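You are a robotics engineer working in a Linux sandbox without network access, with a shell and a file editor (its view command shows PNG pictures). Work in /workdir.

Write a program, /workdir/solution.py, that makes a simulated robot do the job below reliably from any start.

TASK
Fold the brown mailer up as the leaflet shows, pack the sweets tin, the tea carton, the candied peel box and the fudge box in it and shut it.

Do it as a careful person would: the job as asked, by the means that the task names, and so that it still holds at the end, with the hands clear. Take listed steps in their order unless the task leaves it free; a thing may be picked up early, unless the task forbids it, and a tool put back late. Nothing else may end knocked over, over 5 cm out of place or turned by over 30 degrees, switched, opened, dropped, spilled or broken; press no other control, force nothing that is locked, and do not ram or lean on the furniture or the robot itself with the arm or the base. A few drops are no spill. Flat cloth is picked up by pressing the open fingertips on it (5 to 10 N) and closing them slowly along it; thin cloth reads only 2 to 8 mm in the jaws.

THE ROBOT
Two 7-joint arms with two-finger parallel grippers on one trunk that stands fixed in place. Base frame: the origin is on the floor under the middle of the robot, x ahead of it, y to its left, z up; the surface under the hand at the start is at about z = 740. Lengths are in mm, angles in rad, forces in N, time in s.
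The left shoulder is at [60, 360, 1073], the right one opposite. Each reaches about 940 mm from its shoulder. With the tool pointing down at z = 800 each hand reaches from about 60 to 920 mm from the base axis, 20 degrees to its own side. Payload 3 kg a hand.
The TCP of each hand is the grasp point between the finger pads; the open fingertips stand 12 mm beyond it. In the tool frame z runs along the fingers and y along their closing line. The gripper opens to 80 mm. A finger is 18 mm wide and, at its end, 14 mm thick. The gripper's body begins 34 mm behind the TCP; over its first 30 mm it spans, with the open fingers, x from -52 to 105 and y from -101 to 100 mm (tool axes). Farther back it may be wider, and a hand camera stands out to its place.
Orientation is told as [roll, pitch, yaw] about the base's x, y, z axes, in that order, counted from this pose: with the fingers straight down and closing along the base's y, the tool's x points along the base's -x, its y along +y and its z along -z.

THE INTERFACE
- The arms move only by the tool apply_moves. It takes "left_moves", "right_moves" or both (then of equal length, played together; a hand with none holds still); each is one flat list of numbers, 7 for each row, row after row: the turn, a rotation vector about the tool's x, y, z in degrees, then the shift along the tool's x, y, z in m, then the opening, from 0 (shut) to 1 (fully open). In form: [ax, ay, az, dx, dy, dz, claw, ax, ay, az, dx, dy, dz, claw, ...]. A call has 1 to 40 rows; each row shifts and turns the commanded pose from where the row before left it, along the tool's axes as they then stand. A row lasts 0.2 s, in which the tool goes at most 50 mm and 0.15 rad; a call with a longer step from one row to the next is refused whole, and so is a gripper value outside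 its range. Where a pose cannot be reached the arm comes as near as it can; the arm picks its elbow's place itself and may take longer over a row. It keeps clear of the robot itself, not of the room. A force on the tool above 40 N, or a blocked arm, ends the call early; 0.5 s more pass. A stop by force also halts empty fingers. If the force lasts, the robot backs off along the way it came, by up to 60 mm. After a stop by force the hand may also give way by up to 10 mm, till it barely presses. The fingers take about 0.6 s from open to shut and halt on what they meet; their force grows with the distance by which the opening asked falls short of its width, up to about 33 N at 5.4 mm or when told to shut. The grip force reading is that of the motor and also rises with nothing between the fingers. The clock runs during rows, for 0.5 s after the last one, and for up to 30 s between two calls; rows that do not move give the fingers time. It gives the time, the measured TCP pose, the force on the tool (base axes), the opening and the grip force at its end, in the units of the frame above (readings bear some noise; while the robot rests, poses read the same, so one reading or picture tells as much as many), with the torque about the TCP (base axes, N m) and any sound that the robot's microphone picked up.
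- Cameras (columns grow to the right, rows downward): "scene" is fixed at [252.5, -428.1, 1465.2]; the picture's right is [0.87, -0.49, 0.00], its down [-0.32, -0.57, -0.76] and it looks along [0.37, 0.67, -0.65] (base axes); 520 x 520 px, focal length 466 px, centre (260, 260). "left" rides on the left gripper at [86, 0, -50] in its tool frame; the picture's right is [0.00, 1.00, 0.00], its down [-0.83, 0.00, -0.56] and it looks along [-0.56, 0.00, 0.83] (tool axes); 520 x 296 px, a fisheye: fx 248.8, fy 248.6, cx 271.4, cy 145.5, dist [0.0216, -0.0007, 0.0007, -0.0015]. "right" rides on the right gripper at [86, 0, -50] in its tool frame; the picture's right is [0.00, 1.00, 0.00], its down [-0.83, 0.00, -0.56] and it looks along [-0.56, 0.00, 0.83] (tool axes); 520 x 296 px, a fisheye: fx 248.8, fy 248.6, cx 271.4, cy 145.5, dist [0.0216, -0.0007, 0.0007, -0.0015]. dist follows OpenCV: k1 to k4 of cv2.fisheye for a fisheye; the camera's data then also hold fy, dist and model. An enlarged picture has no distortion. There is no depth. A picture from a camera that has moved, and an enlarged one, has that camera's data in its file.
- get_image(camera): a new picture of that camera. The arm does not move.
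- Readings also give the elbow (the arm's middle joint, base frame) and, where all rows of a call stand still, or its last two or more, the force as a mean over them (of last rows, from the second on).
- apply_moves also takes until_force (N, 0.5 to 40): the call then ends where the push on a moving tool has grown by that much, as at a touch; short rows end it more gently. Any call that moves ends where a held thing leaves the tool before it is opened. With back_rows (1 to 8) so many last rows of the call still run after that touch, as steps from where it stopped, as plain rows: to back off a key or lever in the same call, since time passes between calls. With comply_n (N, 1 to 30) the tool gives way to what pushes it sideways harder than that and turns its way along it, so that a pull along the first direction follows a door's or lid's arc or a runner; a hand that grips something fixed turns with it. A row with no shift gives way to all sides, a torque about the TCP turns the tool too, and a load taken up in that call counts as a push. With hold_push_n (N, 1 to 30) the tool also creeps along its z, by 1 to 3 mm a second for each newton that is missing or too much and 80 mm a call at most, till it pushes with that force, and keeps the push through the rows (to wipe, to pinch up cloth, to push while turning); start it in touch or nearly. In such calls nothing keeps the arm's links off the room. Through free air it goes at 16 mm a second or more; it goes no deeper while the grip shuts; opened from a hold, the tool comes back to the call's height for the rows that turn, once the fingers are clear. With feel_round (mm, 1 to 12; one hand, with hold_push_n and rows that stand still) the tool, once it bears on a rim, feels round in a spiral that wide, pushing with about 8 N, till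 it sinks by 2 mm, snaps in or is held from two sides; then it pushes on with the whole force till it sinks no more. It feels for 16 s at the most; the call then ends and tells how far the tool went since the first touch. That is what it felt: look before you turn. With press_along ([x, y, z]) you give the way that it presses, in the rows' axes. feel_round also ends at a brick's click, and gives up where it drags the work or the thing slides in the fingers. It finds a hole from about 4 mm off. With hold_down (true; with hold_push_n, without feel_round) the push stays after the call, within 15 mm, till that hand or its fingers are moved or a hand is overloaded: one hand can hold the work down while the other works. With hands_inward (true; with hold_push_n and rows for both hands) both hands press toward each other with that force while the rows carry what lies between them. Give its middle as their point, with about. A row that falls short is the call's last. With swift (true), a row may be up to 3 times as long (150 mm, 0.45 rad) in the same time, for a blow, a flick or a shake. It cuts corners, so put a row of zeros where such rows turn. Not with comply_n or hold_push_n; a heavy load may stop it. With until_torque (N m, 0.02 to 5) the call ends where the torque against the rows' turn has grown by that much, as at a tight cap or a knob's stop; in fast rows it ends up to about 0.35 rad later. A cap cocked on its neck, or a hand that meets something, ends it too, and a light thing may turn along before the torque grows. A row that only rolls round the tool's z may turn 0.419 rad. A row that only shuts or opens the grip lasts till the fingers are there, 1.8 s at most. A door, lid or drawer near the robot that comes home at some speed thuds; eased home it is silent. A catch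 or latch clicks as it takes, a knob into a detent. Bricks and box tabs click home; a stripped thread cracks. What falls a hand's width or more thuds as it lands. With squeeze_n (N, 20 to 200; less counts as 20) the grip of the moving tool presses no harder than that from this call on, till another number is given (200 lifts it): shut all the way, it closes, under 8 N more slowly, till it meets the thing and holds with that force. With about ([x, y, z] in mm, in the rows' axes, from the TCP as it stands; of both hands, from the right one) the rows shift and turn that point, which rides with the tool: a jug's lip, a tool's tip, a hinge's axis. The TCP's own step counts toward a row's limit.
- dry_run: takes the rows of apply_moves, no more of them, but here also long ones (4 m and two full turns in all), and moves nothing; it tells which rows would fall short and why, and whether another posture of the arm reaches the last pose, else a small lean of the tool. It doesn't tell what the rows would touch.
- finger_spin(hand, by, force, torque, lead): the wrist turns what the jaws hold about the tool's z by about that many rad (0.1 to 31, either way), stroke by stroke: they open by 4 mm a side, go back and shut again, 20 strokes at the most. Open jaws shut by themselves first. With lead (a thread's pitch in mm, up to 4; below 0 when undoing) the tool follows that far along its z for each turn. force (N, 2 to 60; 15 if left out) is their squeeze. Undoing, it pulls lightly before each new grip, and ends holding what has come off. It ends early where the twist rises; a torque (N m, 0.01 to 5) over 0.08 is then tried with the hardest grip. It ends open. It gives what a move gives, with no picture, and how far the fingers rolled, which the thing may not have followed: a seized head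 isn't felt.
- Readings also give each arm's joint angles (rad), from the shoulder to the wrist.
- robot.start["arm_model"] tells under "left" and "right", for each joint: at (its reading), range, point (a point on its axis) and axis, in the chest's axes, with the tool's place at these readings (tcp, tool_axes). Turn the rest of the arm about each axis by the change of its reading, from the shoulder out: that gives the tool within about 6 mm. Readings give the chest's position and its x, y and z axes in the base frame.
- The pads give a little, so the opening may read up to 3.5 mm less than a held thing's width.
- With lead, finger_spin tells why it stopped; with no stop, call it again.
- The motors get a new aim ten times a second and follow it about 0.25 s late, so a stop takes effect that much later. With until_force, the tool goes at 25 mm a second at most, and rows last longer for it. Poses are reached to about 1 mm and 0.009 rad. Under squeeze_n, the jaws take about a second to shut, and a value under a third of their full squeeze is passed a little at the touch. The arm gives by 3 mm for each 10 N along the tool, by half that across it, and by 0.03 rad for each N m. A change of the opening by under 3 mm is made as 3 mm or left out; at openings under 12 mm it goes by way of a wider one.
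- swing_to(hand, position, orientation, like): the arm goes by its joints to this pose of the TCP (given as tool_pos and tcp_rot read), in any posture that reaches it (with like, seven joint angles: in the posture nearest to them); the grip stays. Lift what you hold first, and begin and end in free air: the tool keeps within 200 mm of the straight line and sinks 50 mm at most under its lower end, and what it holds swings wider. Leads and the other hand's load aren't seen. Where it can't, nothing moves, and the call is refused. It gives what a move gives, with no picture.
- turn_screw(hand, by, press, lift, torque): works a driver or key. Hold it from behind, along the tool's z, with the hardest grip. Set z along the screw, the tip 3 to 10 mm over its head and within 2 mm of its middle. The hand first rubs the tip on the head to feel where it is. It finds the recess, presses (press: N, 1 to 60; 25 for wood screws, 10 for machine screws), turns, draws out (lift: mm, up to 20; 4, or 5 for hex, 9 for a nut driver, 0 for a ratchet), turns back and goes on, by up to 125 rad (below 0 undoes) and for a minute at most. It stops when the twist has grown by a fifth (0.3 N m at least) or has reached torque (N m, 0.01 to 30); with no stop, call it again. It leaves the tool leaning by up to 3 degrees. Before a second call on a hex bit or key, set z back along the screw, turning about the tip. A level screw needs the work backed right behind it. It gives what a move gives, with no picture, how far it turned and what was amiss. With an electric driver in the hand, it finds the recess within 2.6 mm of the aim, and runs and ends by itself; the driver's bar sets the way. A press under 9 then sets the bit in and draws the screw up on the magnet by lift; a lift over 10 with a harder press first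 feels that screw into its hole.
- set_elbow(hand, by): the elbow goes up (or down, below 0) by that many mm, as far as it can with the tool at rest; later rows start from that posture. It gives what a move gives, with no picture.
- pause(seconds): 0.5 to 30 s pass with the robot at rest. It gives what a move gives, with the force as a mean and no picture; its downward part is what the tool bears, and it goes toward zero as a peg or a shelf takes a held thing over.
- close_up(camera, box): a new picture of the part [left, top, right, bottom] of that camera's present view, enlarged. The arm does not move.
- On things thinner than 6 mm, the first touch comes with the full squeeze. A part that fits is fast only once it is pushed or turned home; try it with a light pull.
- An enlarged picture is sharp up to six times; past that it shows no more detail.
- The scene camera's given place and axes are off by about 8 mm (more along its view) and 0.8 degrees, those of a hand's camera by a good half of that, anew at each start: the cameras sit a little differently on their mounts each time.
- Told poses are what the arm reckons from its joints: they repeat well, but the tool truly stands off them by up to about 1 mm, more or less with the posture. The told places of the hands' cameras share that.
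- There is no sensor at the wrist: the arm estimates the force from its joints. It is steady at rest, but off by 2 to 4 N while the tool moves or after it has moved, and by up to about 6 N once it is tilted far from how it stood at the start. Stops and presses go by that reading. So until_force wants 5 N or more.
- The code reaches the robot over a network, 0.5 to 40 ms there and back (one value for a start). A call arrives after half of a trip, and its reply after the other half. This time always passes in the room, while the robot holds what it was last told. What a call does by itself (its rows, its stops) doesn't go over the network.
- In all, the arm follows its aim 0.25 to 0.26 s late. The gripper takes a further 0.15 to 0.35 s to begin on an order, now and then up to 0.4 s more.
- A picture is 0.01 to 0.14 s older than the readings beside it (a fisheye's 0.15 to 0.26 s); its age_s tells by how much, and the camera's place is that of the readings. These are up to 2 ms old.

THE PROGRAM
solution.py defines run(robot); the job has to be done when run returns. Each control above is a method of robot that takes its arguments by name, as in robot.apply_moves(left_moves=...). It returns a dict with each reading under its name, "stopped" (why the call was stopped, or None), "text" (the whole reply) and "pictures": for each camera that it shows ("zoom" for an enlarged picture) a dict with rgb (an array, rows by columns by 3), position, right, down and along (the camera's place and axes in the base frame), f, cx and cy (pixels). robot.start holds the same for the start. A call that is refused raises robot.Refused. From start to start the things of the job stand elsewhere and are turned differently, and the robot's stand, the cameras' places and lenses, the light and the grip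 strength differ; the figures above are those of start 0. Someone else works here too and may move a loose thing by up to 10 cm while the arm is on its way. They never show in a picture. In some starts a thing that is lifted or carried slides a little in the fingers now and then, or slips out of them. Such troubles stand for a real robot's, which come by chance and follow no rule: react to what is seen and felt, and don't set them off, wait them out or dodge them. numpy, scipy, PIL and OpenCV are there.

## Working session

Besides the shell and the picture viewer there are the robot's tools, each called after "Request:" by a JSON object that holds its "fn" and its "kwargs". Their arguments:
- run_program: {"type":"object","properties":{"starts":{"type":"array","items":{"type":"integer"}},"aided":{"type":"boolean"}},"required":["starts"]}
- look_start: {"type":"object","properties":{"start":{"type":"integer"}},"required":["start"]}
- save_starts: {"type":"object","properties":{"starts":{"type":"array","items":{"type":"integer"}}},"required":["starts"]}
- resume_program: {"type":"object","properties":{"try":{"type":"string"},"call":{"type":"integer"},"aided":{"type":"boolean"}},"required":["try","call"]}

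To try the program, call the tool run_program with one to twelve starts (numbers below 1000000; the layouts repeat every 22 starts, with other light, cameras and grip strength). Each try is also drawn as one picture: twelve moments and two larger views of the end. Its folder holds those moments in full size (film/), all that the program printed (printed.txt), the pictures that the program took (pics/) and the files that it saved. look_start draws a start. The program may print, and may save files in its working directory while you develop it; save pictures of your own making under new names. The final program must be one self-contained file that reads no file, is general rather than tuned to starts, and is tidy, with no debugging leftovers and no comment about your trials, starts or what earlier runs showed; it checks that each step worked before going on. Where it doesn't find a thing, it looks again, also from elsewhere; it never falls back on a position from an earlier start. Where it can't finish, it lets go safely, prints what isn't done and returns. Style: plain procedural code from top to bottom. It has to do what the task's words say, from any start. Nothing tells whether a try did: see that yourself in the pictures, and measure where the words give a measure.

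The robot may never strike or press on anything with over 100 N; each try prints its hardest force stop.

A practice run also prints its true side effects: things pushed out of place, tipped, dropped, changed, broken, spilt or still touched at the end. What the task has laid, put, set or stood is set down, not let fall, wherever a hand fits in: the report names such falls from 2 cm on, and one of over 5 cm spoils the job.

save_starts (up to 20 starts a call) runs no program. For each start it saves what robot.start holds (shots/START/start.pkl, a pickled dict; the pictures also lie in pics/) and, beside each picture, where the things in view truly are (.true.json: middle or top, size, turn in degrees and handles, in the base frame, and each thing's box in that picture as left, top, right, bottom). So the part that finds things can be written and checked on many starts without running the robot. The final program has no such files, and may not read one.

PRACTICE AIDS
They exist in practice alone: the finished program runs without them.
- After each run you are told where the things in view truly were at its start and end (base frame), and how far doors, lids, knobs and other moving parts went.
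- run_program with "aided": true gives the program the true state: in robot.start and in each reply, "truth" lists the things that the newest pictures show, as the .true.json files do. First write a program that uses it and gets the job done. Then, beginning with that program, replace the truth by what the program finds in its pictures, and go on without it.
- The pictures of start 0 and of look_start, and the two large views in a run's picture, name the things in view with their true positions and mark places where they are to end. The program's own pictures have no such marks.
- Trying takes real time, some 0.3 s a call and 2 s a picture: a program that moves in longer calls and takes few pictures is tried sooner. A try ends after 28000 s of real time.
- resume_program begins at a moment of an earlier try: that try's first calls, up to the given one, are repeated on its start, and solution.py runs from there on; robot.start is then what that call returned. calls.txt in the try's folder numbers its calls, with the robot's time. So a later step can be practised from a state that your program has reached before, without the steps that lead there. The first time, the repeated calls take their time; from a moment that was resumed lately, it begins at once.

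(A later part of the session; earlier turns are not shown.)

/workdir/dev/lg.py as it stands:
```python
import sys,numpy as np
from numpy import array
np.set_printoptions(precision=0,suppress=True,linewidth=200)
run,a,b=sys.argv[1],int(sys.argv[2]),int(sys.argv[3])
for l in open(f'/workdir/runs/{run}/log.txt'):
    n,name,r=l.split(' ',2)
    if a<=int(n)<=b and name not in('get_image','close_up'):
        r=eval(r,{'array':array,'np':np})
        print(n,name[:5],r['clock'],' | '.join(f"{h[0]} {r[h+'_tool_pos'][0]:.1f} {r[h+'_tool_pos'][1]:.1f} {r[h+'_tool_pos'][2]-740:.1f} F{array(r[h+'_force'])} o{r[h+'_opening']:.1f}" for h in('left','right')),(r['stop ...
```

Request:
{"fn": "run_program", "kwargs": {"starts": [1,2,3,11], "aided": true}}

```text
start 1: the program ran to its end; ended at 554 s after 321 calls; force stops 8, the hardest at 48 N; side effects: none; picture: runs/075_start1/film.png
truly, at the start (base frame, mm): brown mailer middle [434.0, 127.0, 741.0], turned -100.0 degrees; sweets tin middle [633.0, 286.0, 750.0], turned -161.0 degrees; brown mailer inside top [438.0, 126.0, 743.0], turned -100.0 degrees; tea carton middle [424.0, 451.0, 750.0], turned 10.0 degrees; candied peel box middle [514.0, 452.0, 749.0], turned -110.0 degrees; fudge box middle [674.0, 453.0, 750.0], turned 148.0 degrees; brown mailer right back ear middle [502.0, -4.0, 741.0], turned to 0.0 degrees (shut 90.0, open 0.0); brown mailer back wall middle [524.0, 111.0, 741.0], turned to -0.0 degrees (shut 90.0, open 0.0); brown mailer right outer wall middle [412.0, 4.0, 741.0], turned to -0.0 degrees (shut 90.0, open 0.0); brown mailer right wall top middle [406.0, -31.0, 741.0], turned to 0.0 degrees (shut 90.0, open 0.0); brown mailer right lid wing middle [593.0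, -9.0, 741.0], turned to 0.0 degrees (shut 90.0, open 0.0); brown mailer lid middle [611.0, 95.0, 741.0], turned to -0.0 degrees (shut 90.0, open 0.0); brown mailer right inner wall middle [400.0, -65.0, 741.0], turned to 0.0 degrees (shut 90.0, open 0.0); brown mailer right front ear middle [326.0, 28.0, 741.0], turned to -0.0 degrees (shut 90.0, open 0.0); brown mailer front wall middle [346.0, 143.0, 741.0], turned to 0.0 degrees (shut 90.0, open 0.0); brown mailer left back ear middle [543.0, 225.0, 741.0], turned to 0.0 degrees (shut 90.0, open 0.0)
truly, at the end (base frame, mm): brown mailer middle [427.0, 85.0, 741.0], turned -105.0 degrees; sweets tin middle [639.0, 287.0, 750.0], turned -163.0 degrees; brown mailer inside top [431.0, 84.0, 743.0], turned -105.0 degrees; tea carton middle [424.0, 451.0, 750.0], turned 10.0 degrees; candied peel box middle [514.0, 452.0, 749.0], turned -110.0 degrees; fudge box middle [674.0, 453.0, 750.0], turned 148.0 degrees; brown mailer right lid wing middle [481.0, -39.0, 860.0], turned to 0.0 degrees (shut 90.0, open 0.0); brown mailer left inner wall middle [460.0, 207.0, 825.0], turned to 10.0 degrees (shut 90.0, open 0.0); brown mailer tuck flap middle [524.0, 59.0, 943.0], turned to 1.1 degrees (shut 90.0, open 0.0); brown mailer left lid wing middle [536.0, 165.0, 860.0], turned to -1.1 degrees (shut 90.0, open 0.0); brown mailer right inner wall middle [377.0, -102.0, 753.0], turned to 0.3 degrees (shut 90.0, open 0.0); brown mailer right front ear middle [368.0, 4.0, 774.0], turned to 82.0 degrees (shut 90.0, open 0.0); brown mailer right wall top middle [386.0, -69.0, 749.0], turned to 0.2 degrees (shut 90.0, open 0.0); brown mailer right back ear middle [442.0, -18.0, 777.0], turned to 76.8 degrees (shut 90.0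, open 0.0); holder side middle [375.0, -235.0, 766.0], turned -90.0 degrees; brown mailer left wall top middle [462.0, 216.0, 791.0], turned to 48.2 degrees (shut 90.0, open 0.0)
truly, parts that move: brown mailer right back ear turns from 90 (shut) to 0 (open) degrees: 0 at the start, -5.1 to 135.4 on the way, 76.8 at the end; brown mailer back wall turns from 90 (shut) to 0 (open) degrees: -0 at the start, -0 to 138.1 on the way, 77.2 at the end; brown mailer right outer wall turns from 90 (shut) to 0 (open) degrees: -0 at the start, -0.5 to 0.5 on the way, 0.1 at the end; brown mailer right wall top turns from 90 (shut) to 0 (open) degrees: 0 at the start, -0.4 to 0.2 on the way, 0.2 at the end; brown mailer right lid wing turns from 90 (shut) to 0 (open) degrees: 0 at the start, 0 to 0.1 on the way, 0 at the end; brown mailer lid turns from 90 (shut) to 0 (open) degrees: -0 at the start, -0.6 to 11.4 on the way, 1.3 at the end; brown mailer right inner wall turns from 90 (shut) to 0 (open) degrees: 0 at the start, 0 to 0.5 on the way, 0.3 at the end; brown mailer right front ear turns from 90 (shut) to 0 (open) degrees: -0 at the start, -24.7 to 144.8 on the way, 82 at the end
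111] q0.74 (438.3,127.6,-93.4)    | off -2.7,1.2,-0.4
[100 t=134] q0.74 (410.1,105.9,-90.1)    | off -2.9,1.1,-0.1
[122 t=180] q0.68 (416.8,106.2,-89.3) fw=84 lfe=-11 rfe=-13   | off -2.2,1.9,-0.3
-- 1 at call 122
[155 t=252] q0.63 (414.5,107.6,-88.4) fw=84 lfe=-11 rfe=-13 bw=77   | off -2.6,1.6,-0.4
-- 2 at call 155
[168 t=275] q0.66 (493.1,87.6,-104.0) fw=85 lfe=-12 rfe=-13 bw=74   | off -2.8,0.4,-0.0
[190 t=318] q0.62 (494.6,87.6,-104.4) fw=82 lfe=85 rfe=-14 bw=73 lbe=74 rbe=-3   | off -2.9,0.9,-0.4 lfe!81
-- 3 at call 190
[213 t=364] q0.62 (498.0,86.5,-103.7) fw=81 lfe=85 rfe=84 bw=72 lbe=75 rbe=79   | off -2.6,0.3,0.3 lfe!81
-- 4 at call 213
   STOP 226 apply_moves stopped in row 5 (left hand): the force on the tool passed its limit at 44 N (the readings
While rolling the left side wall over: stopped in row 5 (left hand): the force on the tool passed its limit at 44 N (the readings are from after the stop).
[239 t=408] q0.61 (487.6,83.7,-104.0) fw=81 lfe=82 rfe=84 bw=78 lbe=78 rbe=80 low=47 lwt=44   | off -4.2,1.7,-0.0 liw!8 lwt!38
   STOP 252 apply_moves stopped in row 6 (left hand): the force on the tool passed its limit at 47 N (the readings
While rolling the left side wall over: stopped in row 6 (left hand): the force on the tool passed its limit at 47 N (the readings are from after the stop).
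[265 t=452] q0.63 (466.0,86.3,-104.3) fw=84 lfe=81 rfe=84 bw=78 lbe=79 rbe=77 low=48 lwt=47 liw=6   | off -4.7,0.9,-0.3 lbe!75
   STOP 278 apply_moves stopped in row 6 (left hand): the force on the tool passed its limit at 48 N (the readings
While rolling the left side wall over: stopped in row 6 (left hand): the force on the tool passed its limit at 48 N (the readings are from after the stop).
[291 t=498] q0.57 (447.5,86.3,-104.7) fw=83 lfe=81 rfe=83 bw=78 lbe=77 rbe=77 low=48 lwt=47 liw=10   | off -3.8,1.5,0.3
   STOP 305 apply_moves stopped in row 6 (left hand): the force on the tool passed its limit at 46 N (the readings
While rolling the left side wall over: stopped in row 6 (left hand): the force on the tool passed its limit at 46 N (the readings are from after the stop).
[319 t=548] q0.54 (429.7,88.3,-105.0) fw=83 lfe=80 rfe=83 bw=77 lbe=78 rbe=76 low=48 lwt=47 liw=11   | off -3.9,1.7,-0.0
Stopped, as rolling the left side wall over did not work. Not done: rolling the left side wall over, rolling the right side wall over, packing the goods, folding the left wing, folding the right wing, folding the tuck, shutting the lid.
real 1207 cpu 56 clock 553.8

start 2: the program ran to its end; ended at 451 s after 234 calls; force stops 0; side effects: none; picture: runs/075_start2/film.png
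truly, at the start (base frame, mm): brown mailer middle [563.0, 153.0, 741.0], turned -95.0 degrees; sweets tin middle [544.0, 437.0, 750.0], turned -1.0 degrees; brown mailer inside top [567.0, 153.0, 743.0], turned -95.0 degrees; tea carton middle [644.0, 496.0, 750.0], turned 43.0 degrees; candied peel box middle [753.0, 469.0, 749.0], turned 83.0 degrees; fudge box middle [745.0, 365.0, 750.0], turned 179.0 degrees; brown mailer right wall top middle [549.0, -6.0, 741.0], turned to 0.0 degrees (shut 90.0, open 0.0); brown mailer right outer wall middle [552.0, 29.0, 741.0], turned to -0.0 degrees (shut 90.0, open 0.0); brown mailer right inner wall middle [546.0, -40.0, 741.0], turned to 0.0 degrees (shut 90.0, open 0.0); brown mailer right back ear middle [642.0, 30.0, 741.0], turned to 0.0 degrees (shut 90.0, open 0.0); brown mailer left inner wall middle [581.0, 347.0, 741.0], turned to 0.0 degrees (shut 90.0, open 0.0); brown mailer right front ear middle [464.0, 46.0, 741.0], turned to -0.0 degrees (shut 90.0, open 0.0); holder side middle [567.0, -185.0, 766.0], turned -90.0 degrees; brown mailer left wall top middle [578.0, 313.0, 741.0], turned to 0.0 degrees (shut 90.0, open 0.0); brown mailer left front ear middle [485.0, 277.0, 741.0], turned to -0.0 degrees (shut 90.0, open 0.0); brown mailer right lid wing middle [733.0, 32.0, 741.0], turned to 0.0 degrees (shut 90.0, open 0.0)
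truly, at the end (base frame, mm): brown mailer middle [517.0, 136.0, 741.0], turned -91.0 degrees; sweets tin middle [544.0, 437.0, 750.0], turned -1.0 degrees; brown mailer inside top [521.0, 136.0, 743.0], turned -91.0 degrees; tea carton middle [644.0, 496.0, 750.0], turned 43.0 degrees; candied peel box middle [753.0, 469.0, 749.0], turned 83.0 degrees; fudge box middle [745.0, 365.0, 750.0], turned 179.0 degrees; brown mailer right lid wing middle [576.0, 30.0, 863.0], turned to 0.1 degrees (shut 90.0, open 0.0); brown mailer left lid wing middle [580.0, 241.0, 863.0], turned to 0.4 degrees (shut 90.0, open 0.0); brown mailer tuck flap middle [579.0, 135.0, 947.0], turned to 0.5 degrees (shut 90.0, open 0.0); brown mailer right inner wall middle [514.0, -57.0, 752.0], turned to 0.3 degrees (shut 90.0, open 0.0); holder side middle [475.0, -185.0, 766.0], turned -90.0 degrees; holder side middle [521.0, -185.0, 766.0], turned -90.0 degrees; brown mailer right front ear middle [481.0, 43.0, 773.0], turned to 80.2 degrees (shut 90.0, open 0.0); brown mailer right wall top middle [514.0, -23.0, 748.0], turned to 0.8 degrees (shut 90.0, open 0.0); holder side middle [567.0, -185.0, 766.0], turned -90.0 degrees; brown mailer right back ear middle [550.0, 39.0, 772.0], turned to 75.9 degrees (shut 90.0, open 0.0)
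truly, parts that move: brown mailer right wall top turns from 90 (shut) to 0 (open) degrees: 0 at the start, -0.3 to 0.8 on the way, 0.8 at the end; brown mailer right outer wall turns from 90 (shut) to 0 (open) degrees: -0 at the start, -0.3 to 0.2 on the way, 0.1 at the end; brown mailer right inner wall turns from 90 (shut) to 0 (open) degrees: 0 at the start, 0 to 0.3 on the way, 0.3 at the end; brown mailer right back ear turns from 90 (shut) to 0 (open) degrees: 0 at the start, -4.2 to 133.1 on the way, 75.9 at the end; brown mailer left inner wall turns from 90 (shut) to 0 (open) degrees: 0 at the start, 0 to 113.7 on the way, 100.7 at the end; brown mailer right front ear turns from 90 (shut) to 0 (open) degrees: -0 at the start, -23.8 to 140.7 on the way, 80.2 at the end; brown mailer left wall top turns from 90 (shut) to 0 (open) degrees: 0 at the start, -0.2 to 81.8 on the way, 78.5 at the end; brown mailer left front ear turns from 90 (shut) to 0 (open) degrees: -0 at the start, -23.8 to 152.9 on the way, 89.5 at the end
[11] survey (564.6,153.6,-95.3)   | off -0.7,1.5,-0.3 {'swe': (546, 437, -1), 'tea': (646, 496, 42), 'can': (756, 468, 83), 'fud': (747, 364, 178)}
-- 0 at call 11
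[28 t=35] q0.72 (512.0,140.0,-90.0)    | off -0.0,1.0,-0.0
[50 t=84] q0.69 (521.5,140.5,-89.4) fw=84 lfe=-14 rfe=-13   | off -0.5,1.5,-0.4
-- 1 at call 50
[83 t=154] q0.74 (518.9,141.3,-88.3) fw=83 lfe=-12 rfe=-13 bw=77   | off -0.2,1.9,-0.3
-- 2 at call 83
[106 t=204] q0.73 (529.6,140.5,-91.1) fw=76 lfe=85 rfe=-13 bw=71 lbe=74   | off -0.5,1.6,-0.1
-- 3 at call 106
[128 t=249] q0.73 (531.5,140.0,-90.7) fw=80 lfe=85 rfe=78 bw=71 lbe=74 rbe=74   | off -0.0,1.5,0.3
-- 4 at call 128
[154 t=299] q0.73 (522.9,136.5,-90.6) fw=83 lfe=90 rfe=76 bw=87 lbe=90 rbe=73 low=91 lwt=61 liw=45   | off 0.4,1.9,0.4 lwt!77 liw!102
[180 t=348] q0.71 (520.9,135.7,-90.8) fw=87 lfe=89 rfe=74 bw=89 lbe=88 rbe=73 low=90 lwt=126 liw=40 c2  | off 0.2,1.9,0.2 lwt!78 liw!101
[206 t=396] q0.71 (519.9,136.1,-91.0) fw=88 lfe=88 rfe=74 bw=90 lbe=86 rbe=73 low=88 lwt=130 c4  | off -0.2,1.9,0.0 lwt!78 liw!101
[232 t=445] q0.75 (518.8,136.1,-91.1) fw=88 lfe=87 rfe=73 bw=90 lbe=85 rbe=73 low=87 lwt=131 c6  | off -0.2,1.8,-0.1 lwt!78 liw!101 lbe!90
Stopped, as rolling the left side wall over did not work. Not done: rolling the left side wall over, rolling the right side wall over, packing the goods, folding the left wing, folding the right wing, folding the tuck, shutting the lid.
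real 1029 cpu 43 clock 450.8

start 3: the program ran to its end; ended at 484 s after 268 calls; force stops 5, the hardest at 51 N; side effects: none; picture: runs/075_start3/film.png
truly, at the start (base frame, mm): brown mailer middle [483.0, 257.0, 741.0], turned -78.0 degrees; sweets tin middle [398.0, 614.0, 750.0], turned 36.0 degrees; brown mailer inside top [487.0, 257.0, 743.0], turned -78.0 degrees; tea carton middle [526.0, 605.0, 750.0], turned -81.0 degrees; candied peel box middle [636.0, 611.0, 749.0], turned 126.0 degrees; fudge box middle [610.0, 477.0, 750.0], turned 104.0 degrees; brown mailer right wall top middle [517.0, 100.0, 741.0], turned to 0.0 degrees (shut 90.0, open 0.0); brown mailer right inner wall middle [524.0, 67.0, 741.0], turned to 0.0 degrees (shut 90.0, open 0.0); brown mailer right outer wall middle [509.0, 135.0, 741.0], turned to -0.0 degrees (shut 90.0, open 0.0); brown mailer right front ear middle [420.0, 124.0, 741.0], turned to -0.0 degrees (shut 90.0, open 0.0); holder side middle [467.0, -85.0, 766.0], turned -90.0 degrees; holder side middle [421.0, -85.0, 766.0], turned -90.0 degrees; brown mailer right back ear middle [595.0, 162.0, 741.0], turned to 0.0 degrees (shut 90.0, open 0.0); brown mailer left inner wall middle [441.0, 446.0, 741.0], turned to 0.0 degrees (shut 90.0, open 0.0); holder side middle [375.0, -85.0, 766.0], turned -90.0 degrees; brown mailer left wall top middle [448.0, 413.0, 741.0], turned to 0.0 degrees (shut 90.0, open 0.0)
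truly, at the end (base frame, mm): brown mailer middle [421.0, 230.0, 741.0], turned -113.0 degrees; sweets tin middle [398.0, 614.0, 750.0], turned 36.0 degrees; brown mailer inside top [425.0, 228.0, 743.0], turned -113.0 degrees; tea carton middle [526.0, 605.0, 750.0], turned -81.0 degrees; candied peel box middle [636.0, 611.0, 749.0], turned 126.0 degrees; fudge box middle [610.0, 477.0, 750.0], turned 104.0 degrees; brown mailer right lid wing middle [459.0, 100.0, 860.0], turned to 0.0 degrees (shut 90.0, open 0.0); brown mailer tuck flap middle [515.0, 190.0, 943.0], turned to 1.0 degrees (shut 90.0, open 0.0); brown mailer left inner wall middle [470.0, 346.0, 825.0], turned to 12.0 degrees (shut 90.0, open 0.0); brown mailer right inner wall middle [346.0, 52.0, 753.0], turned to 0.1 degrees (shut 90.0, open 0.0); brown mailer right back ear middle [421.0, 124.0, 777.0], turned to 74.4 degrees (shut 90.0, open 0.0); brown mailer right wall top middle [359.0, 83.0, 749.0], turned to 0.0 degrees (shut 90.0, open 0.0); holder side middle [375.0, -85.0, 766.0], turned -90.0 degrees; brown mailer lid middle [500.0, 197.0, 859.0], turned to 1.3 degrees (shut 90.0, open 0.0); brown mailer right front ear middle [351.0, 157.0, 774.0], turned to 80.8 degrees (shut 90.0, open 0.0); holder side middle [421.0, -85.0, 766.0], turned -90.0 degrees
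truly, parts that move: brown mailer right wall top turns from 90 (shut) to 0 (open) degrees: 0 at the start, -0.3 to 0 on the way, 0 at the end; brown mailer right inner wall turns from 90 (shut) to 0 (open) degrees: 0 at the start, -0.1 to 0.3 on the way, 0.1 at the end; brown mailer right outer wall turns from 90 (shut) to 0 (open) degrees: -0 at the start, -0.1 to 0.7 on the way, 0.1 at the end; brown mailer right front ear turns from 90 (shut) to 0 (open) degrees: -0 at the start, -22.8 to 142.6 on the way, 80.8 at the end; brown mailer right back ear turns from 90 (shut) to 0 (open) degrees: 0 at the start, -4.4 to 131.2 on the way, 74.4 at the end; brown mailer left inner wall turns from 90 (shut) to 0 (open) degrees: 0 at the start, 0 to 27.5 on the way, 12 at the end; brown mailer left wall top turns from 90 (shut) to 0 (open) degrees: 0 at the start, -0.2 to 83.3 on the way, 46.7 at the end; brown mailer left outer wall turns from 90 (shut) to 0 (open) degrees: -0 at the start, -0 to 92.2 on the way, 47.8 at the end
q0.83 (481.0,256.7,-77.3)    | off -0.9,-0.8,-0.3
[49 t=73] q0.81 (398.2,264.6,-77.4)    | off -0.7,-0.6,0.6
[71 t=120] q0.78 (406.2,267.2,-76.9) fw=81 lfe=-10 rfe=-11   | off -1.4,-0.5,0.1
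-- 1 at call 71
[104 t=192] q0.80 (401.4,267.4,-75.6) fw=82 lfe=-12 rfe=-12 bw=77   | off -1.5,-0.2,0.4
-- 2 at call 104
[117 t=216] q0.80 (480.2,226.3,-107.9) fw=83 lfe=-12 rfe=-12 bw=73   | off -1.0,-1.1,0.1
[140 t=259] q0.79 (488.3,223.5,-110.1) fw=76 lfe=86 rfe=-12 bw=70 lbe=75   | off -1.2,-1.2,-0.1
-- 3 at call 140
[162 t=306] q0.77 (490.5,223.0,-109.6) fw=78 lfe=87 rfe=83 bw=69 lbe=75 rbe=76   | off -0.7,-0.8,-0.6
-- 4 at call 162
   STOP 175 apply_moves stopped in row 5 (left hand): the force on the tool passed its limit at 49 N (the readings
While rolling the left side wall over: stopped in row 5 (left hand): the force on the tool passed its limit at 49 N (the readings are from after the stop).
[188 t=351] q0.73 (479.8,221.1,-110.3) fw=81 lfe=86 rfe=83 bw=77 lbe=75 rbe=76 low=48 lwt=44   | off -1.9,-0.9,-0.3 liw!8 lwt!38
   STOP 201 apply_moves stopped in row 6 (left hand): the force on the tool passed its limit at 49 N (the readings
While rolling the left side wall over: stopped in row 6 (left hand): the force on the tool passed its limit at 49 N (the readings are from after the stop).
[214 t=394] q0.72 (459.6,223.7,-111.0) fw=84 lfe=86 rfe=83 bw=77 lbe=74 rbe=76 low=49 lwt=49   | off -1.1,-1.9,-0.0 liw!11 lwt!45
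   STOP 227 apply_moves stopped in row 5 (left hand): the force on the tool passed its limit at 49 N (the readings
While rolling the left side wall over: stopped in row 5 (left hand): the force on the tool passed its limit at 49 N (the readings are from after the stop).
[240 t=436] q0.72 (440.0,227.1,-112.1) fw=84 lfe=86 rfe=83 bw=77 lbe=75 rbe=76 low=48 lwt=52   | off -1.6,-1.8,-0.1 liw!11 lwt!46
   STOP 253 apply_moves stopped in row 5 (left hand): the force on the tool passed its limit at 51 N (the readings
While rolling the left side wall over: stopped in row 5 (left hand): the force on the tool passed its limit at 51 N (the readings are from after the stop).
[266 t=478] q0.69 (420.1,231.9,-112.9) fw=84 lfe=86 rfe=83 bw=77 lbe=75 rbe=76 low=48 lwt=56   | off -1.4,-1.6,0.1 liw!12 lwt!47
Stopped, as rolling the left side wall over did not work. Not done: rolling the left side wall over, rolling the right side wall over, packing the goods, folding the left wing, folding the right wing, folding the tuck, shutting the lid.
real 1068 cpu 53 clock 483.7

start 11: the program ran to its end; ended at 492 s after 274 calls; force stops 7, the hardest at 50 N; side effects: none; picture: runs/075_start11/film.png
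truly, at the start (base frame, mm): brown mailer middle [373.0, 152.0, 741.0], turned -101.0 degrees; sweets tin middle [634.0, 483.0, 750.0], turned -75.0 degrees; brown mailer inside top [377.0, 152.0, 743.0], turned -101.0 degrees; tea carton middle [682.0, 384.0, 750.0], turned -118.0 degrees; candied peel box middle [470.0, 471.0, 749.0], turned 93.0 degrees; fudge box middle [543.0, 373.0, 750.0], turned 20.0 degrees; brown mailer right back ear middle [439.0, 21.0, 741.0], turned to 0.0 degrees (shut 90.0, open 0.0); brown mailer right lid wing middle [530.0, 15.0, 741.0], turned to 0.0 degrees (shut 90.0, open 0.0); brown mailer back wall middle [462.0, 135.0, 741.0], turned to -0.0 degrees (shut 90.0, open 0.0); brown mailer lid middle [550.0, 118.0, 741.0], turned to -0.0 degrees (shut 90.0, open 0.0); brown mailer right outer wall middle [350.0, 30.0, 741.0], turned to -0.0 degrees (shut 90.0, open 0.0); brown mailer right wall top middle [343.0, -5.0, 741.0], turned to 0.0 degrees (shut 90.0, open 0.0); brown mailer tuck flap middle [633.0, 102.0, 741.0], turned to -0.0 degrees (shut 90.0, open 0.0); brown mailer right inner wall middle [337.0, -38.0, 741.0], turned to 0.0 degrees (shut 90.0, open 0.0); brown mailer left lid wing middle [570.0, 222.0, 741.0], turned to 0.0 degrees (shut 90.0, open 0.0); brown mailer left back ear middle [483.0, 250.0, 741.0], turned to 0.0 degrees (shut 90.0, open 0.0)
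truly, at the end (base frame, mm): brown mailer middle [424.0, 111.0, 741.0], turned -114.0 degrees; sweets tin middle [634.0, 483.0, 750.0], turned -75.0 degrees; brown mailer inside top [428.0, 109.0, 743.0], turned -114.0 degrees; tea carton middle [682.0, 384.0, 750.0], turned -118.0 degrees; candied peel box middle [470.0, 471.0, 749.0], turned 93.0 degrees; fudge box middle [543.0, 373.0, 750.0], turned 20.0 degrees; brown mailer right lid wing middle [459.0, -20.0, 860.0], turned to 0.1 degrees (shut 90.0, open 0.0); brown mailer tuck flap middle [517.0, 70.0, 943.0], turned to 1.1 degrees (shut 90.0, open 0.0); brown mailer left inner wall middle [475.0, 226.0, 824.0], turned to 16.8 degrees (shut 90.0, open 0.0); brown mailer right inner wall middle [346.0, -66.0, 753.0], turned to 0.1 degrees (shut 90.0, open 0.0); brown mailer right back ear middle [423.0, 5.0, 777.0], turned to 73.1 degrees (shut 90.0, open 0.0); brown mailer right front ear middle [352.0, 40.0, 775.0], turned to 80.0 degrees (shut 90.0, open 0.0); brown mailer right wall top middle [360.0, -35.0, 749.0], turned to 0.2 degrees (shut 90.0, open 0.0); brown mailer left lid wing middle [545.0, 172.0, 860.0], turned to -0.7 degrees (shut 90.0, open 0.0); brown mailer lid middle [502.0, 76.0, 859.0], turned to 1.3 degrees (shut 90.0, open 0.0); brown mailer left wall top middle [479.0, 235.0, 792.0], turned to 44.1 degrees (shut 90.0, open 0.0)
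truly, parts that move: brown mailer right back ear turns from 90 (shut) to 0 (open) degrees: 0 at the start, -4.5 to 129.9 on the way, 73.1 at the end; brown mailer right lid wing turns from 90 (shut) to 0 (open) degrees: 0 at the start, 0 to 0.1 on the way, 0.1 at the end; brown mailer back wall turns from 90 (shut) to 0 (open) degrees: -0 at the start, -0 to 137.6 on the way, 76.9 at the end; brown mailer lid turns from 90 (shut) to 0 (open) degrees: -0 at the start, -0.5 to 11.4 on the way, 1.3 at the end; brown mailer right outer wall turns from 90 (shut) to 0 (open) degrees: -0 at the start, -0.3 to 0.4 on the way, 0.1 at the end; brown mailer right wall top turns from 90 (shut) to 0 (open) degrees: 0 at the start, -0.3 to 0.2 on the way, 0.2 at the end; brown mailer tuck flap turns from 90 (shut) to 0 (open) degrees: -0 at the start, -0 to 6.3 on the way, 1.1 at the end; brown mailer right inner wall turns from 90 (shut) to 0 (open) degrees: 0 at the start, -0.2 to 0.3 on the way, 0.1 at the end
0.70 (357.8,142.2,-94.2)    | off -0.1,-1.2,-0.2
[75 t=118] q0.78 (365.7,141.2,-93.6) fw=81 lfe=-15 rfe=-11   | off 0.8,-0.3,0.4
-- 1 at call 75
[108 t=190] q0.76 (361.4,142.5,-92.7) fw=83 lfe=-13 rfe=-11 bw=77   | off 0.5,-0.6,0.3
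-- 2 at call 108
[121 t=214] q0.72 (480.9,101.8,-109.0) fw=83 lfe=-13 rfe=-10 bw=72 lbe=-3   | off 1.4,-0.6,-0.0
[144 t=259] q0.70 (487.6,99.5,-110.8) fw=77 lfe=73 rfe=-10 bw=69 lbe=77   | off 0.6,-0.2,0.2 lfe!85
-- 3 at call 144
[167 t=304] q0.71 (489.8,99.0,-110.3) fw=79 lfe=74 rfe=80 bw=70 lbe=78 rbe=75   | off 1.4,-0.8,-0.3 lfe!85
-- 4 at call 167
   STOP 180 apply_moves stopped in row 6 (left hand): the force on the tool passed its limit at 50 N (the readings
While rolling the left side wall over: stopped in row 6 (left hand): the force on the tool passed its limit at 50 N (the readings are from after the stop).
[193 t=348] q0.51 (480.5,98.9,-111.1) fw=80 lfe=73 rfe=79 bw=72 lbe=78 rbe=74 l=-4 low=48 lwt=51   | off -1.0,0.1,-0.1 liw!14 lwt!38 lfe!85
   STOP 206 apply_moves stopped in row 6 (left hand): the force on the tool passed its limit at 40 N (the readings
While rolling the left side wall over: stopped in row 6 (left hand): the force on the tool passed its limit at 40 N (the readings are from after the stop).
[220 t=396] q0.55 (464.5,102.3,-112.5) fw=83 lfe=74 rfe=79 bw=75 lbe=78 rbe=73 l=-8 low=48 lwt=55   | off -1.4,0.0,-0.5 liw!14 lwt!43 lfe!85
   STOP 233 apply_moves stopped in row 6 (left hand): the force on the tool passed its limit at 48 N (the readings
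While rolling the left side wall over: stopped in row 6 (left hand): the force on the tool passed its limit at 48 N (the readings are from after the stop).
[246 t=441] q0.58 (443.5,109.0,-113.5) fw=83 lfe=75 rfe=77 bw=77 lbe=79 rbe=73 l=-8 low=48 lwt=59   | off -1.1,0.1,-0.5 liw!17 lwt!44 lfe!85
   STOP 259 apply_moves stopped in row 6 (left hand): the force on the tool passed its limit at 46 N (the readings
While rolling the left side wall over: stopped in row 6 (left hand): the force on the tool passed its limit at 46 N (the readings are from after the stop).
[272 t=486] q0.56 (424.3,111.7,-114.2) fw=83 lfe=75 rfe=77 bw=78 lbe=79 rbe=73 l=-5 low=47 lwt=59   | off -0.7,-0.0,-0.2 liw!17 lwt!44 lfe!85
Stopped, as rolling the left side wall over did not work. Not done: rolling the left side wall over, rolling the right side wall over, packing the goods, folding the left wing, folding the right wing, folding the tuck, shutting the lid.
real 1085 cpu 50 clock 492.3
```

```bash
cd /workdir; head -22 runs/075_start1/printed.txt | cut -c1-150; head -8 runs/075_start3/printed.txt | cut -c1-150;  head -8 runs/075_start11/printed.txt | cut -c1-150; python3 dev/lg.py 075_start1 12 24; python3 dev/lg.py 075_start1 106 114;  python3 dev/lg.py 075_start1 218 228; python3 dev/lg.py 075_start2 134 146
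```

```text
[11] survey (435.6,129.6,-100.3)   | off -2.8,1.1,-0.3 {'swe': (635, 288, 19), 'tea': (427, 454, 11), 'can': (517, 454, 69), 'fud': (677, 454, 146)}
-- 0 at call 11
   STOP 17 apply_moves stopped in row 6 (right hand): the force on the tool passed its limit at 40 N (the reading
While moving the mailer: stopped in row 6 (right hand): the force on the tool passed its limit at 40 N (the readings are from after the stop).
[29 t=38] q0.75 (435.4,128.4,-97.5)    | off -2.6,1.1,-0.5
   STOP 35 apply_moves stopped in row 4 (right hand): the force on the tool passed its limit at 40 N (the reading
While moving the mailer: stopped in row 4 (right hand): the force on the tool passed its limit at 40 N (the readings are from after the stop).
[47 t=62] q0.76 (436.3,128.4,-97.1)    | off -2.6,1.0,-0.1
   STOP 53 apply_moves stopped in row 4 (right hand): the force on the tool passed its limit at 40 N (the reading
While moving the mailer: stopped in row 4 (right hand): the force on the tool passed its limit at 40 N (the readings are from after the stop).
[65 t=86] q0.76 (437.2,128.2,-96.8)    | off -2.3,0.9,0.2
   STOP 71 apply_moves stopped in row 6 (right hand): the force on the tool passed its limit at 40 N (the reading
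While moving the mailer: stopped in row 6 (right hand): the force on the tool passed its limit at 40 N (the readings are from after the stop).
[83 t=111] q0.74 (438.3,127.6,-93.4)    | off -2.7,1.2,-0.4
[100 t=134] q0.74 (410.1,105.9,-90.1)    | off -2.9,1.1,-0.1
[122 t=180] q0.68 (416.8,106.2,-89.3) fw=84 lfe=-11 rfe=-13   | off -2.2,1.9,-0.3
-- 1 at call 122
[155 t=252] q0.63 (414.5,107.6,-88.4) fw=84 lfe=-11 rfe=-13 bw=77   | off -2.6,1.6,-0.4
-- 2 at call 155
[168 t=275] q0.66 (493.1,87.6,-104.0) fw=85 lfe=-12 rfe=-13 bw=74   | off -2.8,0.4,-0.0
[190 t=318] q0.62 (494.6,87.6,-104.4) fw=82 lfe=85 rfe=-14 bw=73 lbe=74 rbe=-3   | off -2.9,0.9,-0.4 lfe!81
-- 3 at call 190
[13] survey (481.7,257.3,-77.6)   | off -0.6,-1.2,0.4 {'swe': (398, 614, 36), 'tea': (526, 605, 99), 'can': (636, 610, 125), 'fud': (609, 476, 103)}
-- 0 at call 13
   STOP 19 apply_moves stopped in row 4 (left hand): the force on the tool passed its limit at 40 N (the readings
While moving the mailer: stopped in row 4 (left hand): the force on the tool passed its limit at 40 N (the readings are from after the stop).
[31 t=44] q0.83 (481.0,256.7,-77.3)    | off -0.9,-0.8,-0.3
[49 t=73] q0.81 (398.2,264.6,-77.4)    | off -0.7,-0.6,0.6
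[71 t=120] q0.78 (406.2,267.2,-76.9) fw=81 lfe=-10 rfe=-11   | off -1.4,-0.5,0.1
-- 1 at call 71
[13] survey (372.8,152.2,-101.1)   | off -0.1,-0.3,-0.1 {'swe': (637, 484, 105), 'tea': (684, 383, 62), 'can': (472, 470, 92), 'fud': (544, 371, 21)}
-- 0 at call 13
   STOP 19 apply_moves stopped in row 4 (left hand): the force on the tool passed its limit at 40 N (the readings
While moving the mailer: stopped in row 4 (left hand): the force on the tool passed its limit at 40 N (the readings are from after the stop).
   STOP 20 apply_moves stopped in row 1 (left hand): the force on the tool passed its limit at 40 N (the readings
While drawing back: stopped in row 1 (left hand): the force on the tool passed its limit at 40 N (the readings are from after the stop).
[33 t=43] q0.75 (370.9,152.1,-100.3)    | off 0.1,-1.1,-0.3
   force right 28 at call 39
12 swing 16.8 l 551.3 276.2 62.2 F[-0. -1.  1.] o80.0 | r 475.4 -71.9 241.7 F[ 1. -2. -1.] o80.0  
13 apply 18.8 l 550.7 276.4 61.5 F[-0.  1.  1.] o0.0 | r 475.3 -71.7 241.8 F[ 1. -1. -1.] o80.0  
14 swing 20.4 l 550.6 276.6 61.5 F[0. 1. 2.] o0.0 | r 319.8 -16.8 62.1 F[ 0. -1. -1.] o80.0  
15 apply 22.0 l 550.7 276.4 61.5 F[0. 1. 2.] o0.0 | r 320.2 -17.9 61.9 F[ 0. -1. -1.] o0.0  
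16 apply 23.1 l 549.1 274.9 20.1 F[0. 1. 3.] o0.0 | r 322.2 -15.9 20.2 F[-1. -3. -0.] o0.0  
17 apply 24.8 l 541.7 271.0 12.6 F[-1.  0.  0.] o0.0 | r 328.9 -11.4 13.3 F[-0. -1.  0.] o0.0 stopped in row 6 (right hand): 
18 apply 25.9 l 541.8 271.1 12.4 F[-1. -0.  1.] o0.0 | r 329.0 -11.4 13.3 F[ 0. -0.  1.] o24.0  
19 apply 27.3 l 541.8 271.1 12.5 F[-1. -0.  1.] o0.0 | r 328.8 -11.5 73.2 F[-1. -2. -1.] o24.0  
20 apply 28.6 l 541.7 271.1 12.5 F[-1. -0.  1.] o24.0 | r 328.8 -11.3 73.1 F[-1. -2. -1.] o24.0  
21 apply 29.9 l 541.4 271.2 72.6 F[ 1.  1. -1.] o24.0 | r 328.8 -11.2 73.1 F[-1. -2. -1.] o24.0  
22 swing 31.9 l 448.2 325.7 231.9 F[ 1. -1.  1.] o24.0 | r 328.7 -11.1 73.1 F[-1. -2. -1.] o24.0  
23 apply 33.6 l 448.4 325.6 231.9 F[ 1. -1.  1.] o80.0 | r 328.8 -11.3 73.1 F[-1. -2. -1.] o24.0  
24 swing 35.4 l 448.5 325.2 231.9 F[-0. -3.  1.] o80.0 | r 447.8 -117.5 231.9 F[-1. -1. -2.] o24.0  
106 apply 147.9 l 434.4 130.7 17.5 F[-1.  2. 21.] o79.7 | r 270.4 68.0 13.6 F[ 1. -0. -0.] o0.0  
107 apply 149.5 l 434.4 130.7 17.5 F[-1.  2. 21.] o79.7 | r 274.3 68.2 -3.2 F[ 0. -1. -1.] o0.0  
108 apply 152.8 l 436.6 130.3 17.6 F[ 3.  0. 18.] o79.7 | r 283.9 66.9 11.6 F[-6. -3. -4.] o0.0  
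109 apply 154.5 l 436.9 130.4 17.6 F[ 4.  0. 17.] o79.7 | r 291.7 67.2 30.3 F[-5. -6. -1.] o0.0  
110 apply 159.7 l 436.9 130.3 17.6 F[ 4.  0. 17.] o79.7 | r 375.8 68.5 38.6 F[-8. -4.  9.] o0.0  
111 apply 161.8 l 437.1 130.2 17.8 F[1. 1. 7.] o79.7 | r 379.6 69.2 36.8 F[-4. -2.  7.] o0.0 stopped in row 8 (right hand): 
112 pause 166.4 l 437.2 130.2 17.7 F[2. 1. 5.] o79.7 | r 379.6 69.2 36.8 F[-3. -2.  6.] o0.0  
113 apply 168.7 l 437.5 130.6 17.7 F[2. 0. 6.] o79.7 | r 322.2 67.8 55.9 F[-0. -2. -1.] o0.0  
114 apply 169.8 l 437.5 130.6 17.7 F[ 2. -0.  5.] o79.7 | r 321.5 67.4 135.6 F[-1. -3. -1.] o0.0  
218 swing 377.7 l 546.6 320.2 156.7 F[0. 1. 2.] o80.0 | r 544.3 26.7 224.5 F[-4. -1. -0.] o2.6  
219 apply 379.5 l 546.6 320.2 156.7 F[0. 1. 2.] o0.0 | r 544.4 26.7 224.4 F[-4. -1. -0.] o2.6  
220 apply 380.8 l 546.6 320.0 156.7 F[ 1. -0.  1.] o0.0 | r 527.1 -42.9 229.0 F[-3. -0. -1.] o2.6  
221 apply 382.1 l 544.8 314.3 76.7 F[ 0. -1.  2.] o0.0 | r 527.0 -42.5 229.0 F[-4. -0.  1.] o2.6  
222 apply 383.1 l 541.6 300.3 77.1 F[ 1. -1.  0.] o0.0 | r 527.2 -42.4 229.0 F[-4. -1.  2.] o2.6  
223 apply 385.2 l 537.0 280.4 74.1 F[1. 4. 2.] o0.0 | r 544.9 24.2 227.4 F[-3. -6.  7.] o2.6  
224 apply 387.9 l 521.2 215.2 100.5 F[2. 1. 2.] o44.5 | r 544.0 26.3 225.9 F[-3. -3.  3.] o2.6  
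225 apply 390.3 l 512.9 181.4 81.0 F[2. 7. 7.] o43.8 | r 544.1 25.6 225.7 F[-3. -5.  2.] o2.6  
226 apply 391.7 l 513.7 174.6 79.1 F[2. 3. 3.] o44.2 | r 544.7 24.1 225.3 F[-3. -2. -1.] o2.6 stopped in row 5 (left hand):  
227 apply 392.6 l 513.6 174.7 79.1 F[1. 3. 4.] o44.2 | r 544.5 24.3 225.5 F[-3. -3. -1.] o2.6  
228 apply 394.0 l 512.4 175.6 136.9 F[ 1. -1.  1.] o44.5 | r 544.6 24.5 224.9 F[-2. -1. -2.] o2.6  
134 apply 264.4 l 526.4 379.1 156.8 F[-1.  0.  1.] o0.0 | r 590.0 92.3 224.7 F[-0. -2.  0.] o2.5  
135 apply 265.6 l 526.4 379.8 156.7 F[-2.  1.  1.] o0.0 | r 588.6 21.2 228.7 F[2. 2. 2.] o2.5  
136 apply 266.9 l 526.4 373.2 76.4 F[0. 0. 0.] o0.0 | r 589.2 20.3 228.8 F[2. 0. 4.] o2.5  
137 apply 267.8 l 526.2 359.7 76.8 F[-2.  3.  1.] o0.0 | r 589.4 20.1 228.9 F[ 2. -0.  5.] o2.5  
138 apply 269.9 l 525.9 338.2 74.0 F[-1.  4.  3.] o0.0 | r 591.8 89.8 227.2 F[ 1. -6.  7.] o2.8  
139 apply 272.7 l 524.6 271.3 100.1 F[-0.  1.  2.] o44.4 | r 590.2 91.6 225.6 F[ 1. -1.  4.] o2.8  
140 apply 275.0 l 525.1 235.5 80.0 F[1. 5. 7.] o43.7 | r 590.5 91.0 225.5 F[ 1. -2.  4.] o2.8  
141 apply 276.9 l 524.3 229.5 39.7 F[-0. -1.  2.] o44.6 | r 589.8 91.9 224.9 F[ 1. -1.  3.] o2.5  
142 apply 278.9 l 524.8 227.2 40.8 F[-1. -2.  6.] o11.0 | r 590.1 92.1 224.4 F[2. 0. 0.] o2.8  
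143 apply 283.0 l 525.0 228.9 41.1 F[-1.  1.  4.] o11.0 | r 590.2 92.1 224.7 F[ 1. -1.  2.] o2.8  
144 apply 285.7 l 524.0 230.2 121.5 F[-0.  2.  1.] o30.1 | r 590.2 91.9 224.3 F[ 1. -2.  1.] o2.5  
145 apply 287.6 l 524.4 230.1 121.4 F[-0.  2.  1.] o30.1 | r 589.4 64.5 282.2 F[ 4. -1. -1.] o39.6  
146 apply 288.8 l 524.1 230.2 201.4 F[0. 1. 0.] o30.1 | r 589.7 65.1 283.0 F[ 2. -2. -1.] o39.6  
```

```bash
cd /workdir; grep -n "def side" -A42 dev/ops3.py | head -120; grep -ln "def side" dev/*.py
```

```text
6:def side_paths(h):
7-    s=SG[h]
8-    A=lambda u,z,w=0,**k: side_pose(h,u,z,w,**k)
9-    def arc(th,w=0,r=126,low=10,ty=15):
10-        c,sn=cs(th); u=93+r*c+1.5*sn; z=1.5+r*sn
11-        c2,s2=cs(ty); d=14+w/2
12-        return (mp(s*(u+d*c2-low*s2),-8,z-d*s2-low*c2,0,0,s*ty),w)
13-    def Pn(u,ty,cl=0,z=37):
14-        c,sn=cs(ty)
15-        return (mp(s*(u-9*sn),-8,z-9*c,0,0,s*ty),cl)
16-    return A,arc,Pn
17:def side_wall(h,pics=True):
18-    H=OTHER[h]; s=SG[h]; A,arc,Pn=side_paths(h)
19-    hold=hgrip(H,90,-2)
20-    def c(tag):
21-        if pics: refresh()
22-        st(tag)
23-    rolled=about(hold,[-s*93,0,0],ry(-s*14))
24-    stage(h,[A(232,120),A(234,18,ty=15)]+[arc(t) for t in (16,32,50)]+[arc(70,44,ty=8),A(109,88,44),A(64,60,44),Pn(89,8),Pn(89,-14)])
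25-    move(**{h:[A(232,120),A(232,120),A(234,18,ty=15)],H:[hold,rolled,rolled]},step=30); c('rolled')
26-    move(**{h:[A(224,20,ty=15),arc(16)],H:[rolled,hold]},step=5); c('engaged')
27-    move(**{h:[arc(t) for t in (24,32,40)]},step=12); st('40')
28-    move(**{h:[arc(50,10),arc(60,25),arc(70,44,ty=8),arc(80,44,low=25,ty=0)]},step=12); c('80')
29-    move(**{h:[A(109,88,44)]},step=12); c('raised')
30-    move(**{h:[A(98,84,44),A(89,78,44)]},step=5); c('over1')
31-    move(**{h:[A(80,70,44),A(72,66,44)]},step=5); c('over2')
32-    move(**{h:[A(64,60,44),A(62,42,44)]},step=6); c('down')
33-    move(**{h:[A(67.5,27,44)]},step=6); c('down2')
34-    move(**{h:[Pn(84,-10,30)]*2}); st('a')
35-    move(**{h:[Pn(88,-10,0)]*4}); c('b')
36-    for ty in (8,0,-5,-10,-14):
37-        move(**{h:[Pn(89.5,ty)]*2}); c(f'{ty}')
38-    move(**{h:[Pn(89.5,-14,30)]*3}); st('open')
39-    move(**{h:[Pn(89.5,-5,30),A(89.5-15,90,30)]},step=20); c('away')
40-def right_back(h,top=95):
41-    x=SG[h]*30
42-    def P(y,z,tx=0):
43-        c,s=cs(tx); return mp(x,y+9*c,z-9*s,0,-tx)
44-    C=lambda r,th: P(*hinge_pt(1,r,th),8)
45-    p=[C(275,62),C(217,62),C(217,80),C(217,top),C(217,70),C(275,70)]; stage(h,p)
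46-    move(**{h:p[:4]},claw=0,step=25); refresh(); st('pushed')
47-    move(**{h:p[4:]},step=25); refresh(); st('rel')
48-def wing_pose(h,th,r=133,x=114,lean=40):
49-    y,z=hinge_pt(1,r,th); return mp(SG[h]*x,y-1.5,z,SG[h]*90,0,SG[h]*lean)
50-def prop_lid(H):
51-    move(**{H:[G.cmd[H]]*2},claw=40)
52-    move(**{H:[(back(H,60),60),(back(H,90,wing_pose(H,90)),80),(back(H,70,wing_pose(H,76)),80),(wing_pose(H,76),80),(wing_pose(H,91),12),(wing_pose(H,91),12)]},step=30); refresh(); st('propped')
53:def side_finish(h):
54-    H=OTHER[h]; s=SG[h]; A,arc,Pn=side_paths(h)
55-    def c(tag): refresh(); st(tag)
56-    move(**{h:[A(64,60,44)]},step=6); c('down0')
57-    prop_lid(H); snap(0,0,50,130)
58-    move(**{h:[A(62,42,44)]},step=6); c('down')
59-    move(**{h:[A(67.5,27,44)]},step=6); c('down2')
60-    move(**{h:[Pn(84,-10,30)]*2}); st('a')
61-    move(**{h:[Pn(88,-10,0)]*4}); c('b')
62-    for ty in (8,0,-5,-10,-14):
63-        move(**{h:[Pn(89.5,ty)]*2}); c(f'{ty}')
64-    move(**{h:[Pn(89.5,-14,30)]*3}); st('open')
65-    move(**{h:[Pn(89.5,-5,30),A(89.5-15,90,30)]},step=20); c('away')
66-    move(**{H:[(G.cmd[H],50),(back(H,70),50)],h:mp(s*150,-8,200)},step=25); c('free'); snap(0,0,50,100)
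67-def front_ear_path(h,top=140):
68-    s=SG[h]
69-    def P(al):
70-        w=np.interp(al,(0,70),(0.1,80))
71-        return (ear_touch(s,-1,al,np.interp(al,(-45,20,90,top),(86,90,88,84)),np.interp(al,(20,60),(45,42)),30,90,10,10,w),w)
72-    return [(back(h,70,P(-48)[0]),0),P(-48)],[P(a) for a in np.linspace(-30,top,11)],[P(a) for a in np.linspace(top-15,70,4)]+[back(h,70,P(70)[0])]
73-def crease(h='right',top=58):
74-    H=OTHER[h]
75-    hold=lambda dz,dy=0: press_pose(H,SG[H]*55,137,dz,dy,18)
76-    move(**{H:[hold(100),hold(5)]},claw=80,step=40)
77-    move(**{H:[hold(-5,-2)]},step=3); st('press')
78-    f=lambda th: about(fgrip(h,np.interp(th,(0,40,60),(90,76,74))),[0,59,1.5],rx(-th))
79-    move(**{h:[f(t) for t in np.linspace(10,top,6)]},step=15); st('raised')
80-    G.r=G.robot.pause(seconds=3)
81-    move(**{h:[f(t) for t in np.linspace(top-10,0,6)]},step=15); st('lowered')
82-    let_go(h)
83-    move(**{h:[flap_hold(h,110),flap_hold(h,5)]},step=35)
84-    move(**{h:flap_hold(h,-5)},step=3); st('hold2')
85-    move(**{H:[hold(3),press_pose(H,-60,120,50,0,18),press_pose(H,-60,120,130,0,5)]},step=15); refresh(); st('free')
86-def tgrip(h,th=90,dz=0,pitch=0,lean=25,r=212):
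87-    y,z=hinge_pt(1,r,th); c,s=cs(th)
88-    return mp(SG[h]*42,y-1.5*s,z+dz,SG[h]*90,th-90+pitch,SG[h]*lean)
89-def take_tuck(h,th=72):
90-    p=[back(h,60,tgrip(h,th,0,90-th-8)),tgrip(h,th,0,90-th-8),tgrip(h,th),tgrip(h)]; stage(h,p)
91-    move(**{h:p[:2]},claw=70,step=30)
92-    move(**{h:[(tgrip(h,90,0,0),6),(tgrip(h,90,0,0),0),(tgrip(h,90,0,0),0),(tgrip(h,90,0,0),0)]},step=20); refresh(); st('tuck')
93:def side_wall(h,pics=True):
94-    H=OTHER[h]; s=SG[h]; A,arc,Pn=side_paths(h)
95-    hold=tgrip(H)
96-    def c(tag):
97-        if pics: refresh()
98-        st(tag)
99-    rolled=about(hold,[-s*93,0,0],ry(-s*14))
100-    stage(h,[A(232,120),A(234,18,ty=15)]+[arc(t) for t in (16,32,50)]+[arc(70,44,ty=8),A(109,88,44),A(64,60,44),Pn(89,8),Pn(89,-14)])
101-    move(**{h:[A(232,120),A(232,120),A(234,18,ty=15)],H:[hold,rolled,rolled]},step=30); c('rolled'); snap(0,0,100,130)
102-    move(**{h:[A(224,20,ty=15),arc(16)],H:[rolled,hold]},step=5); c('engaged')
103-    move(**{h:[arc(t) for t in (24,32,40)]},step=12); st('40')
104-    move(**{h:[arc(50,10),arc(60,25),arc(70,44,ty=8),arc(80,44,low=25,ty=0)]},step=12); c('80')
105-    move(**{h:[A(109,88,44)]},step=12); c('raised')
106-    move(**{h:[A(98,84,44),A(89,78,44)]},step=5); c('over1')
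107-    move(**{h:[A(80,70,44),A(72,66,44)]},step=5); c('over2'); snap(0,0,100,130)
108-    move(**{h:[A(64,60,44),A(62,42,44)]},step=6); c('down')
109-    move(**{h:[A(67.5,27,44)]},step=6); c('down2')
110-    move(**{h:[Pn(84,-10,30)]*2}); st('a')
111-    move(**{h:[Pn(88,-10,0)]*4}); c('b')
112-    for ty in (8,0,-5,-10,-14):
113-        move(**{h:[Pn(89.5,ty)]*2}); c(f'{ty}')
114-    move(**{h:[Pn(89.5,-14,30)]*3}); st('open')
115-    move(**{h:[Pn(89.5,-5,30),A(89.5-15,90,30)]},step=20); c('away'); snap(0,0,100,130)
116-def hand_over(h):
117-    """h takes the tuck from the other hand"""
118-    H=OTHER[h]; p=[back(h,70,tgrip(h)),tgrip(h)]
119-    stage(h,p+[about(tgrip(h),[SG[h]*93,0,0],ry(SG[h]*18))])
120-    move(**{h:p},claw=40,step=30)
121-    move(**{h:[p[1]]*2},claw=0)
122-    move(**{H:[G.cmd[H]]*2},claw=40)
123-    move(**{H:[back(H,70),shift(back(H,70),SG[H]*80,-40,0)]},step=35); refresh(); st('handed')
124:def side_wall(h,pics=True):
125-    H=OTHER[h]; s=SG[h]; A,arc,Pn=side_paths(h)
dev/ops.py
dev/ops3.py
```

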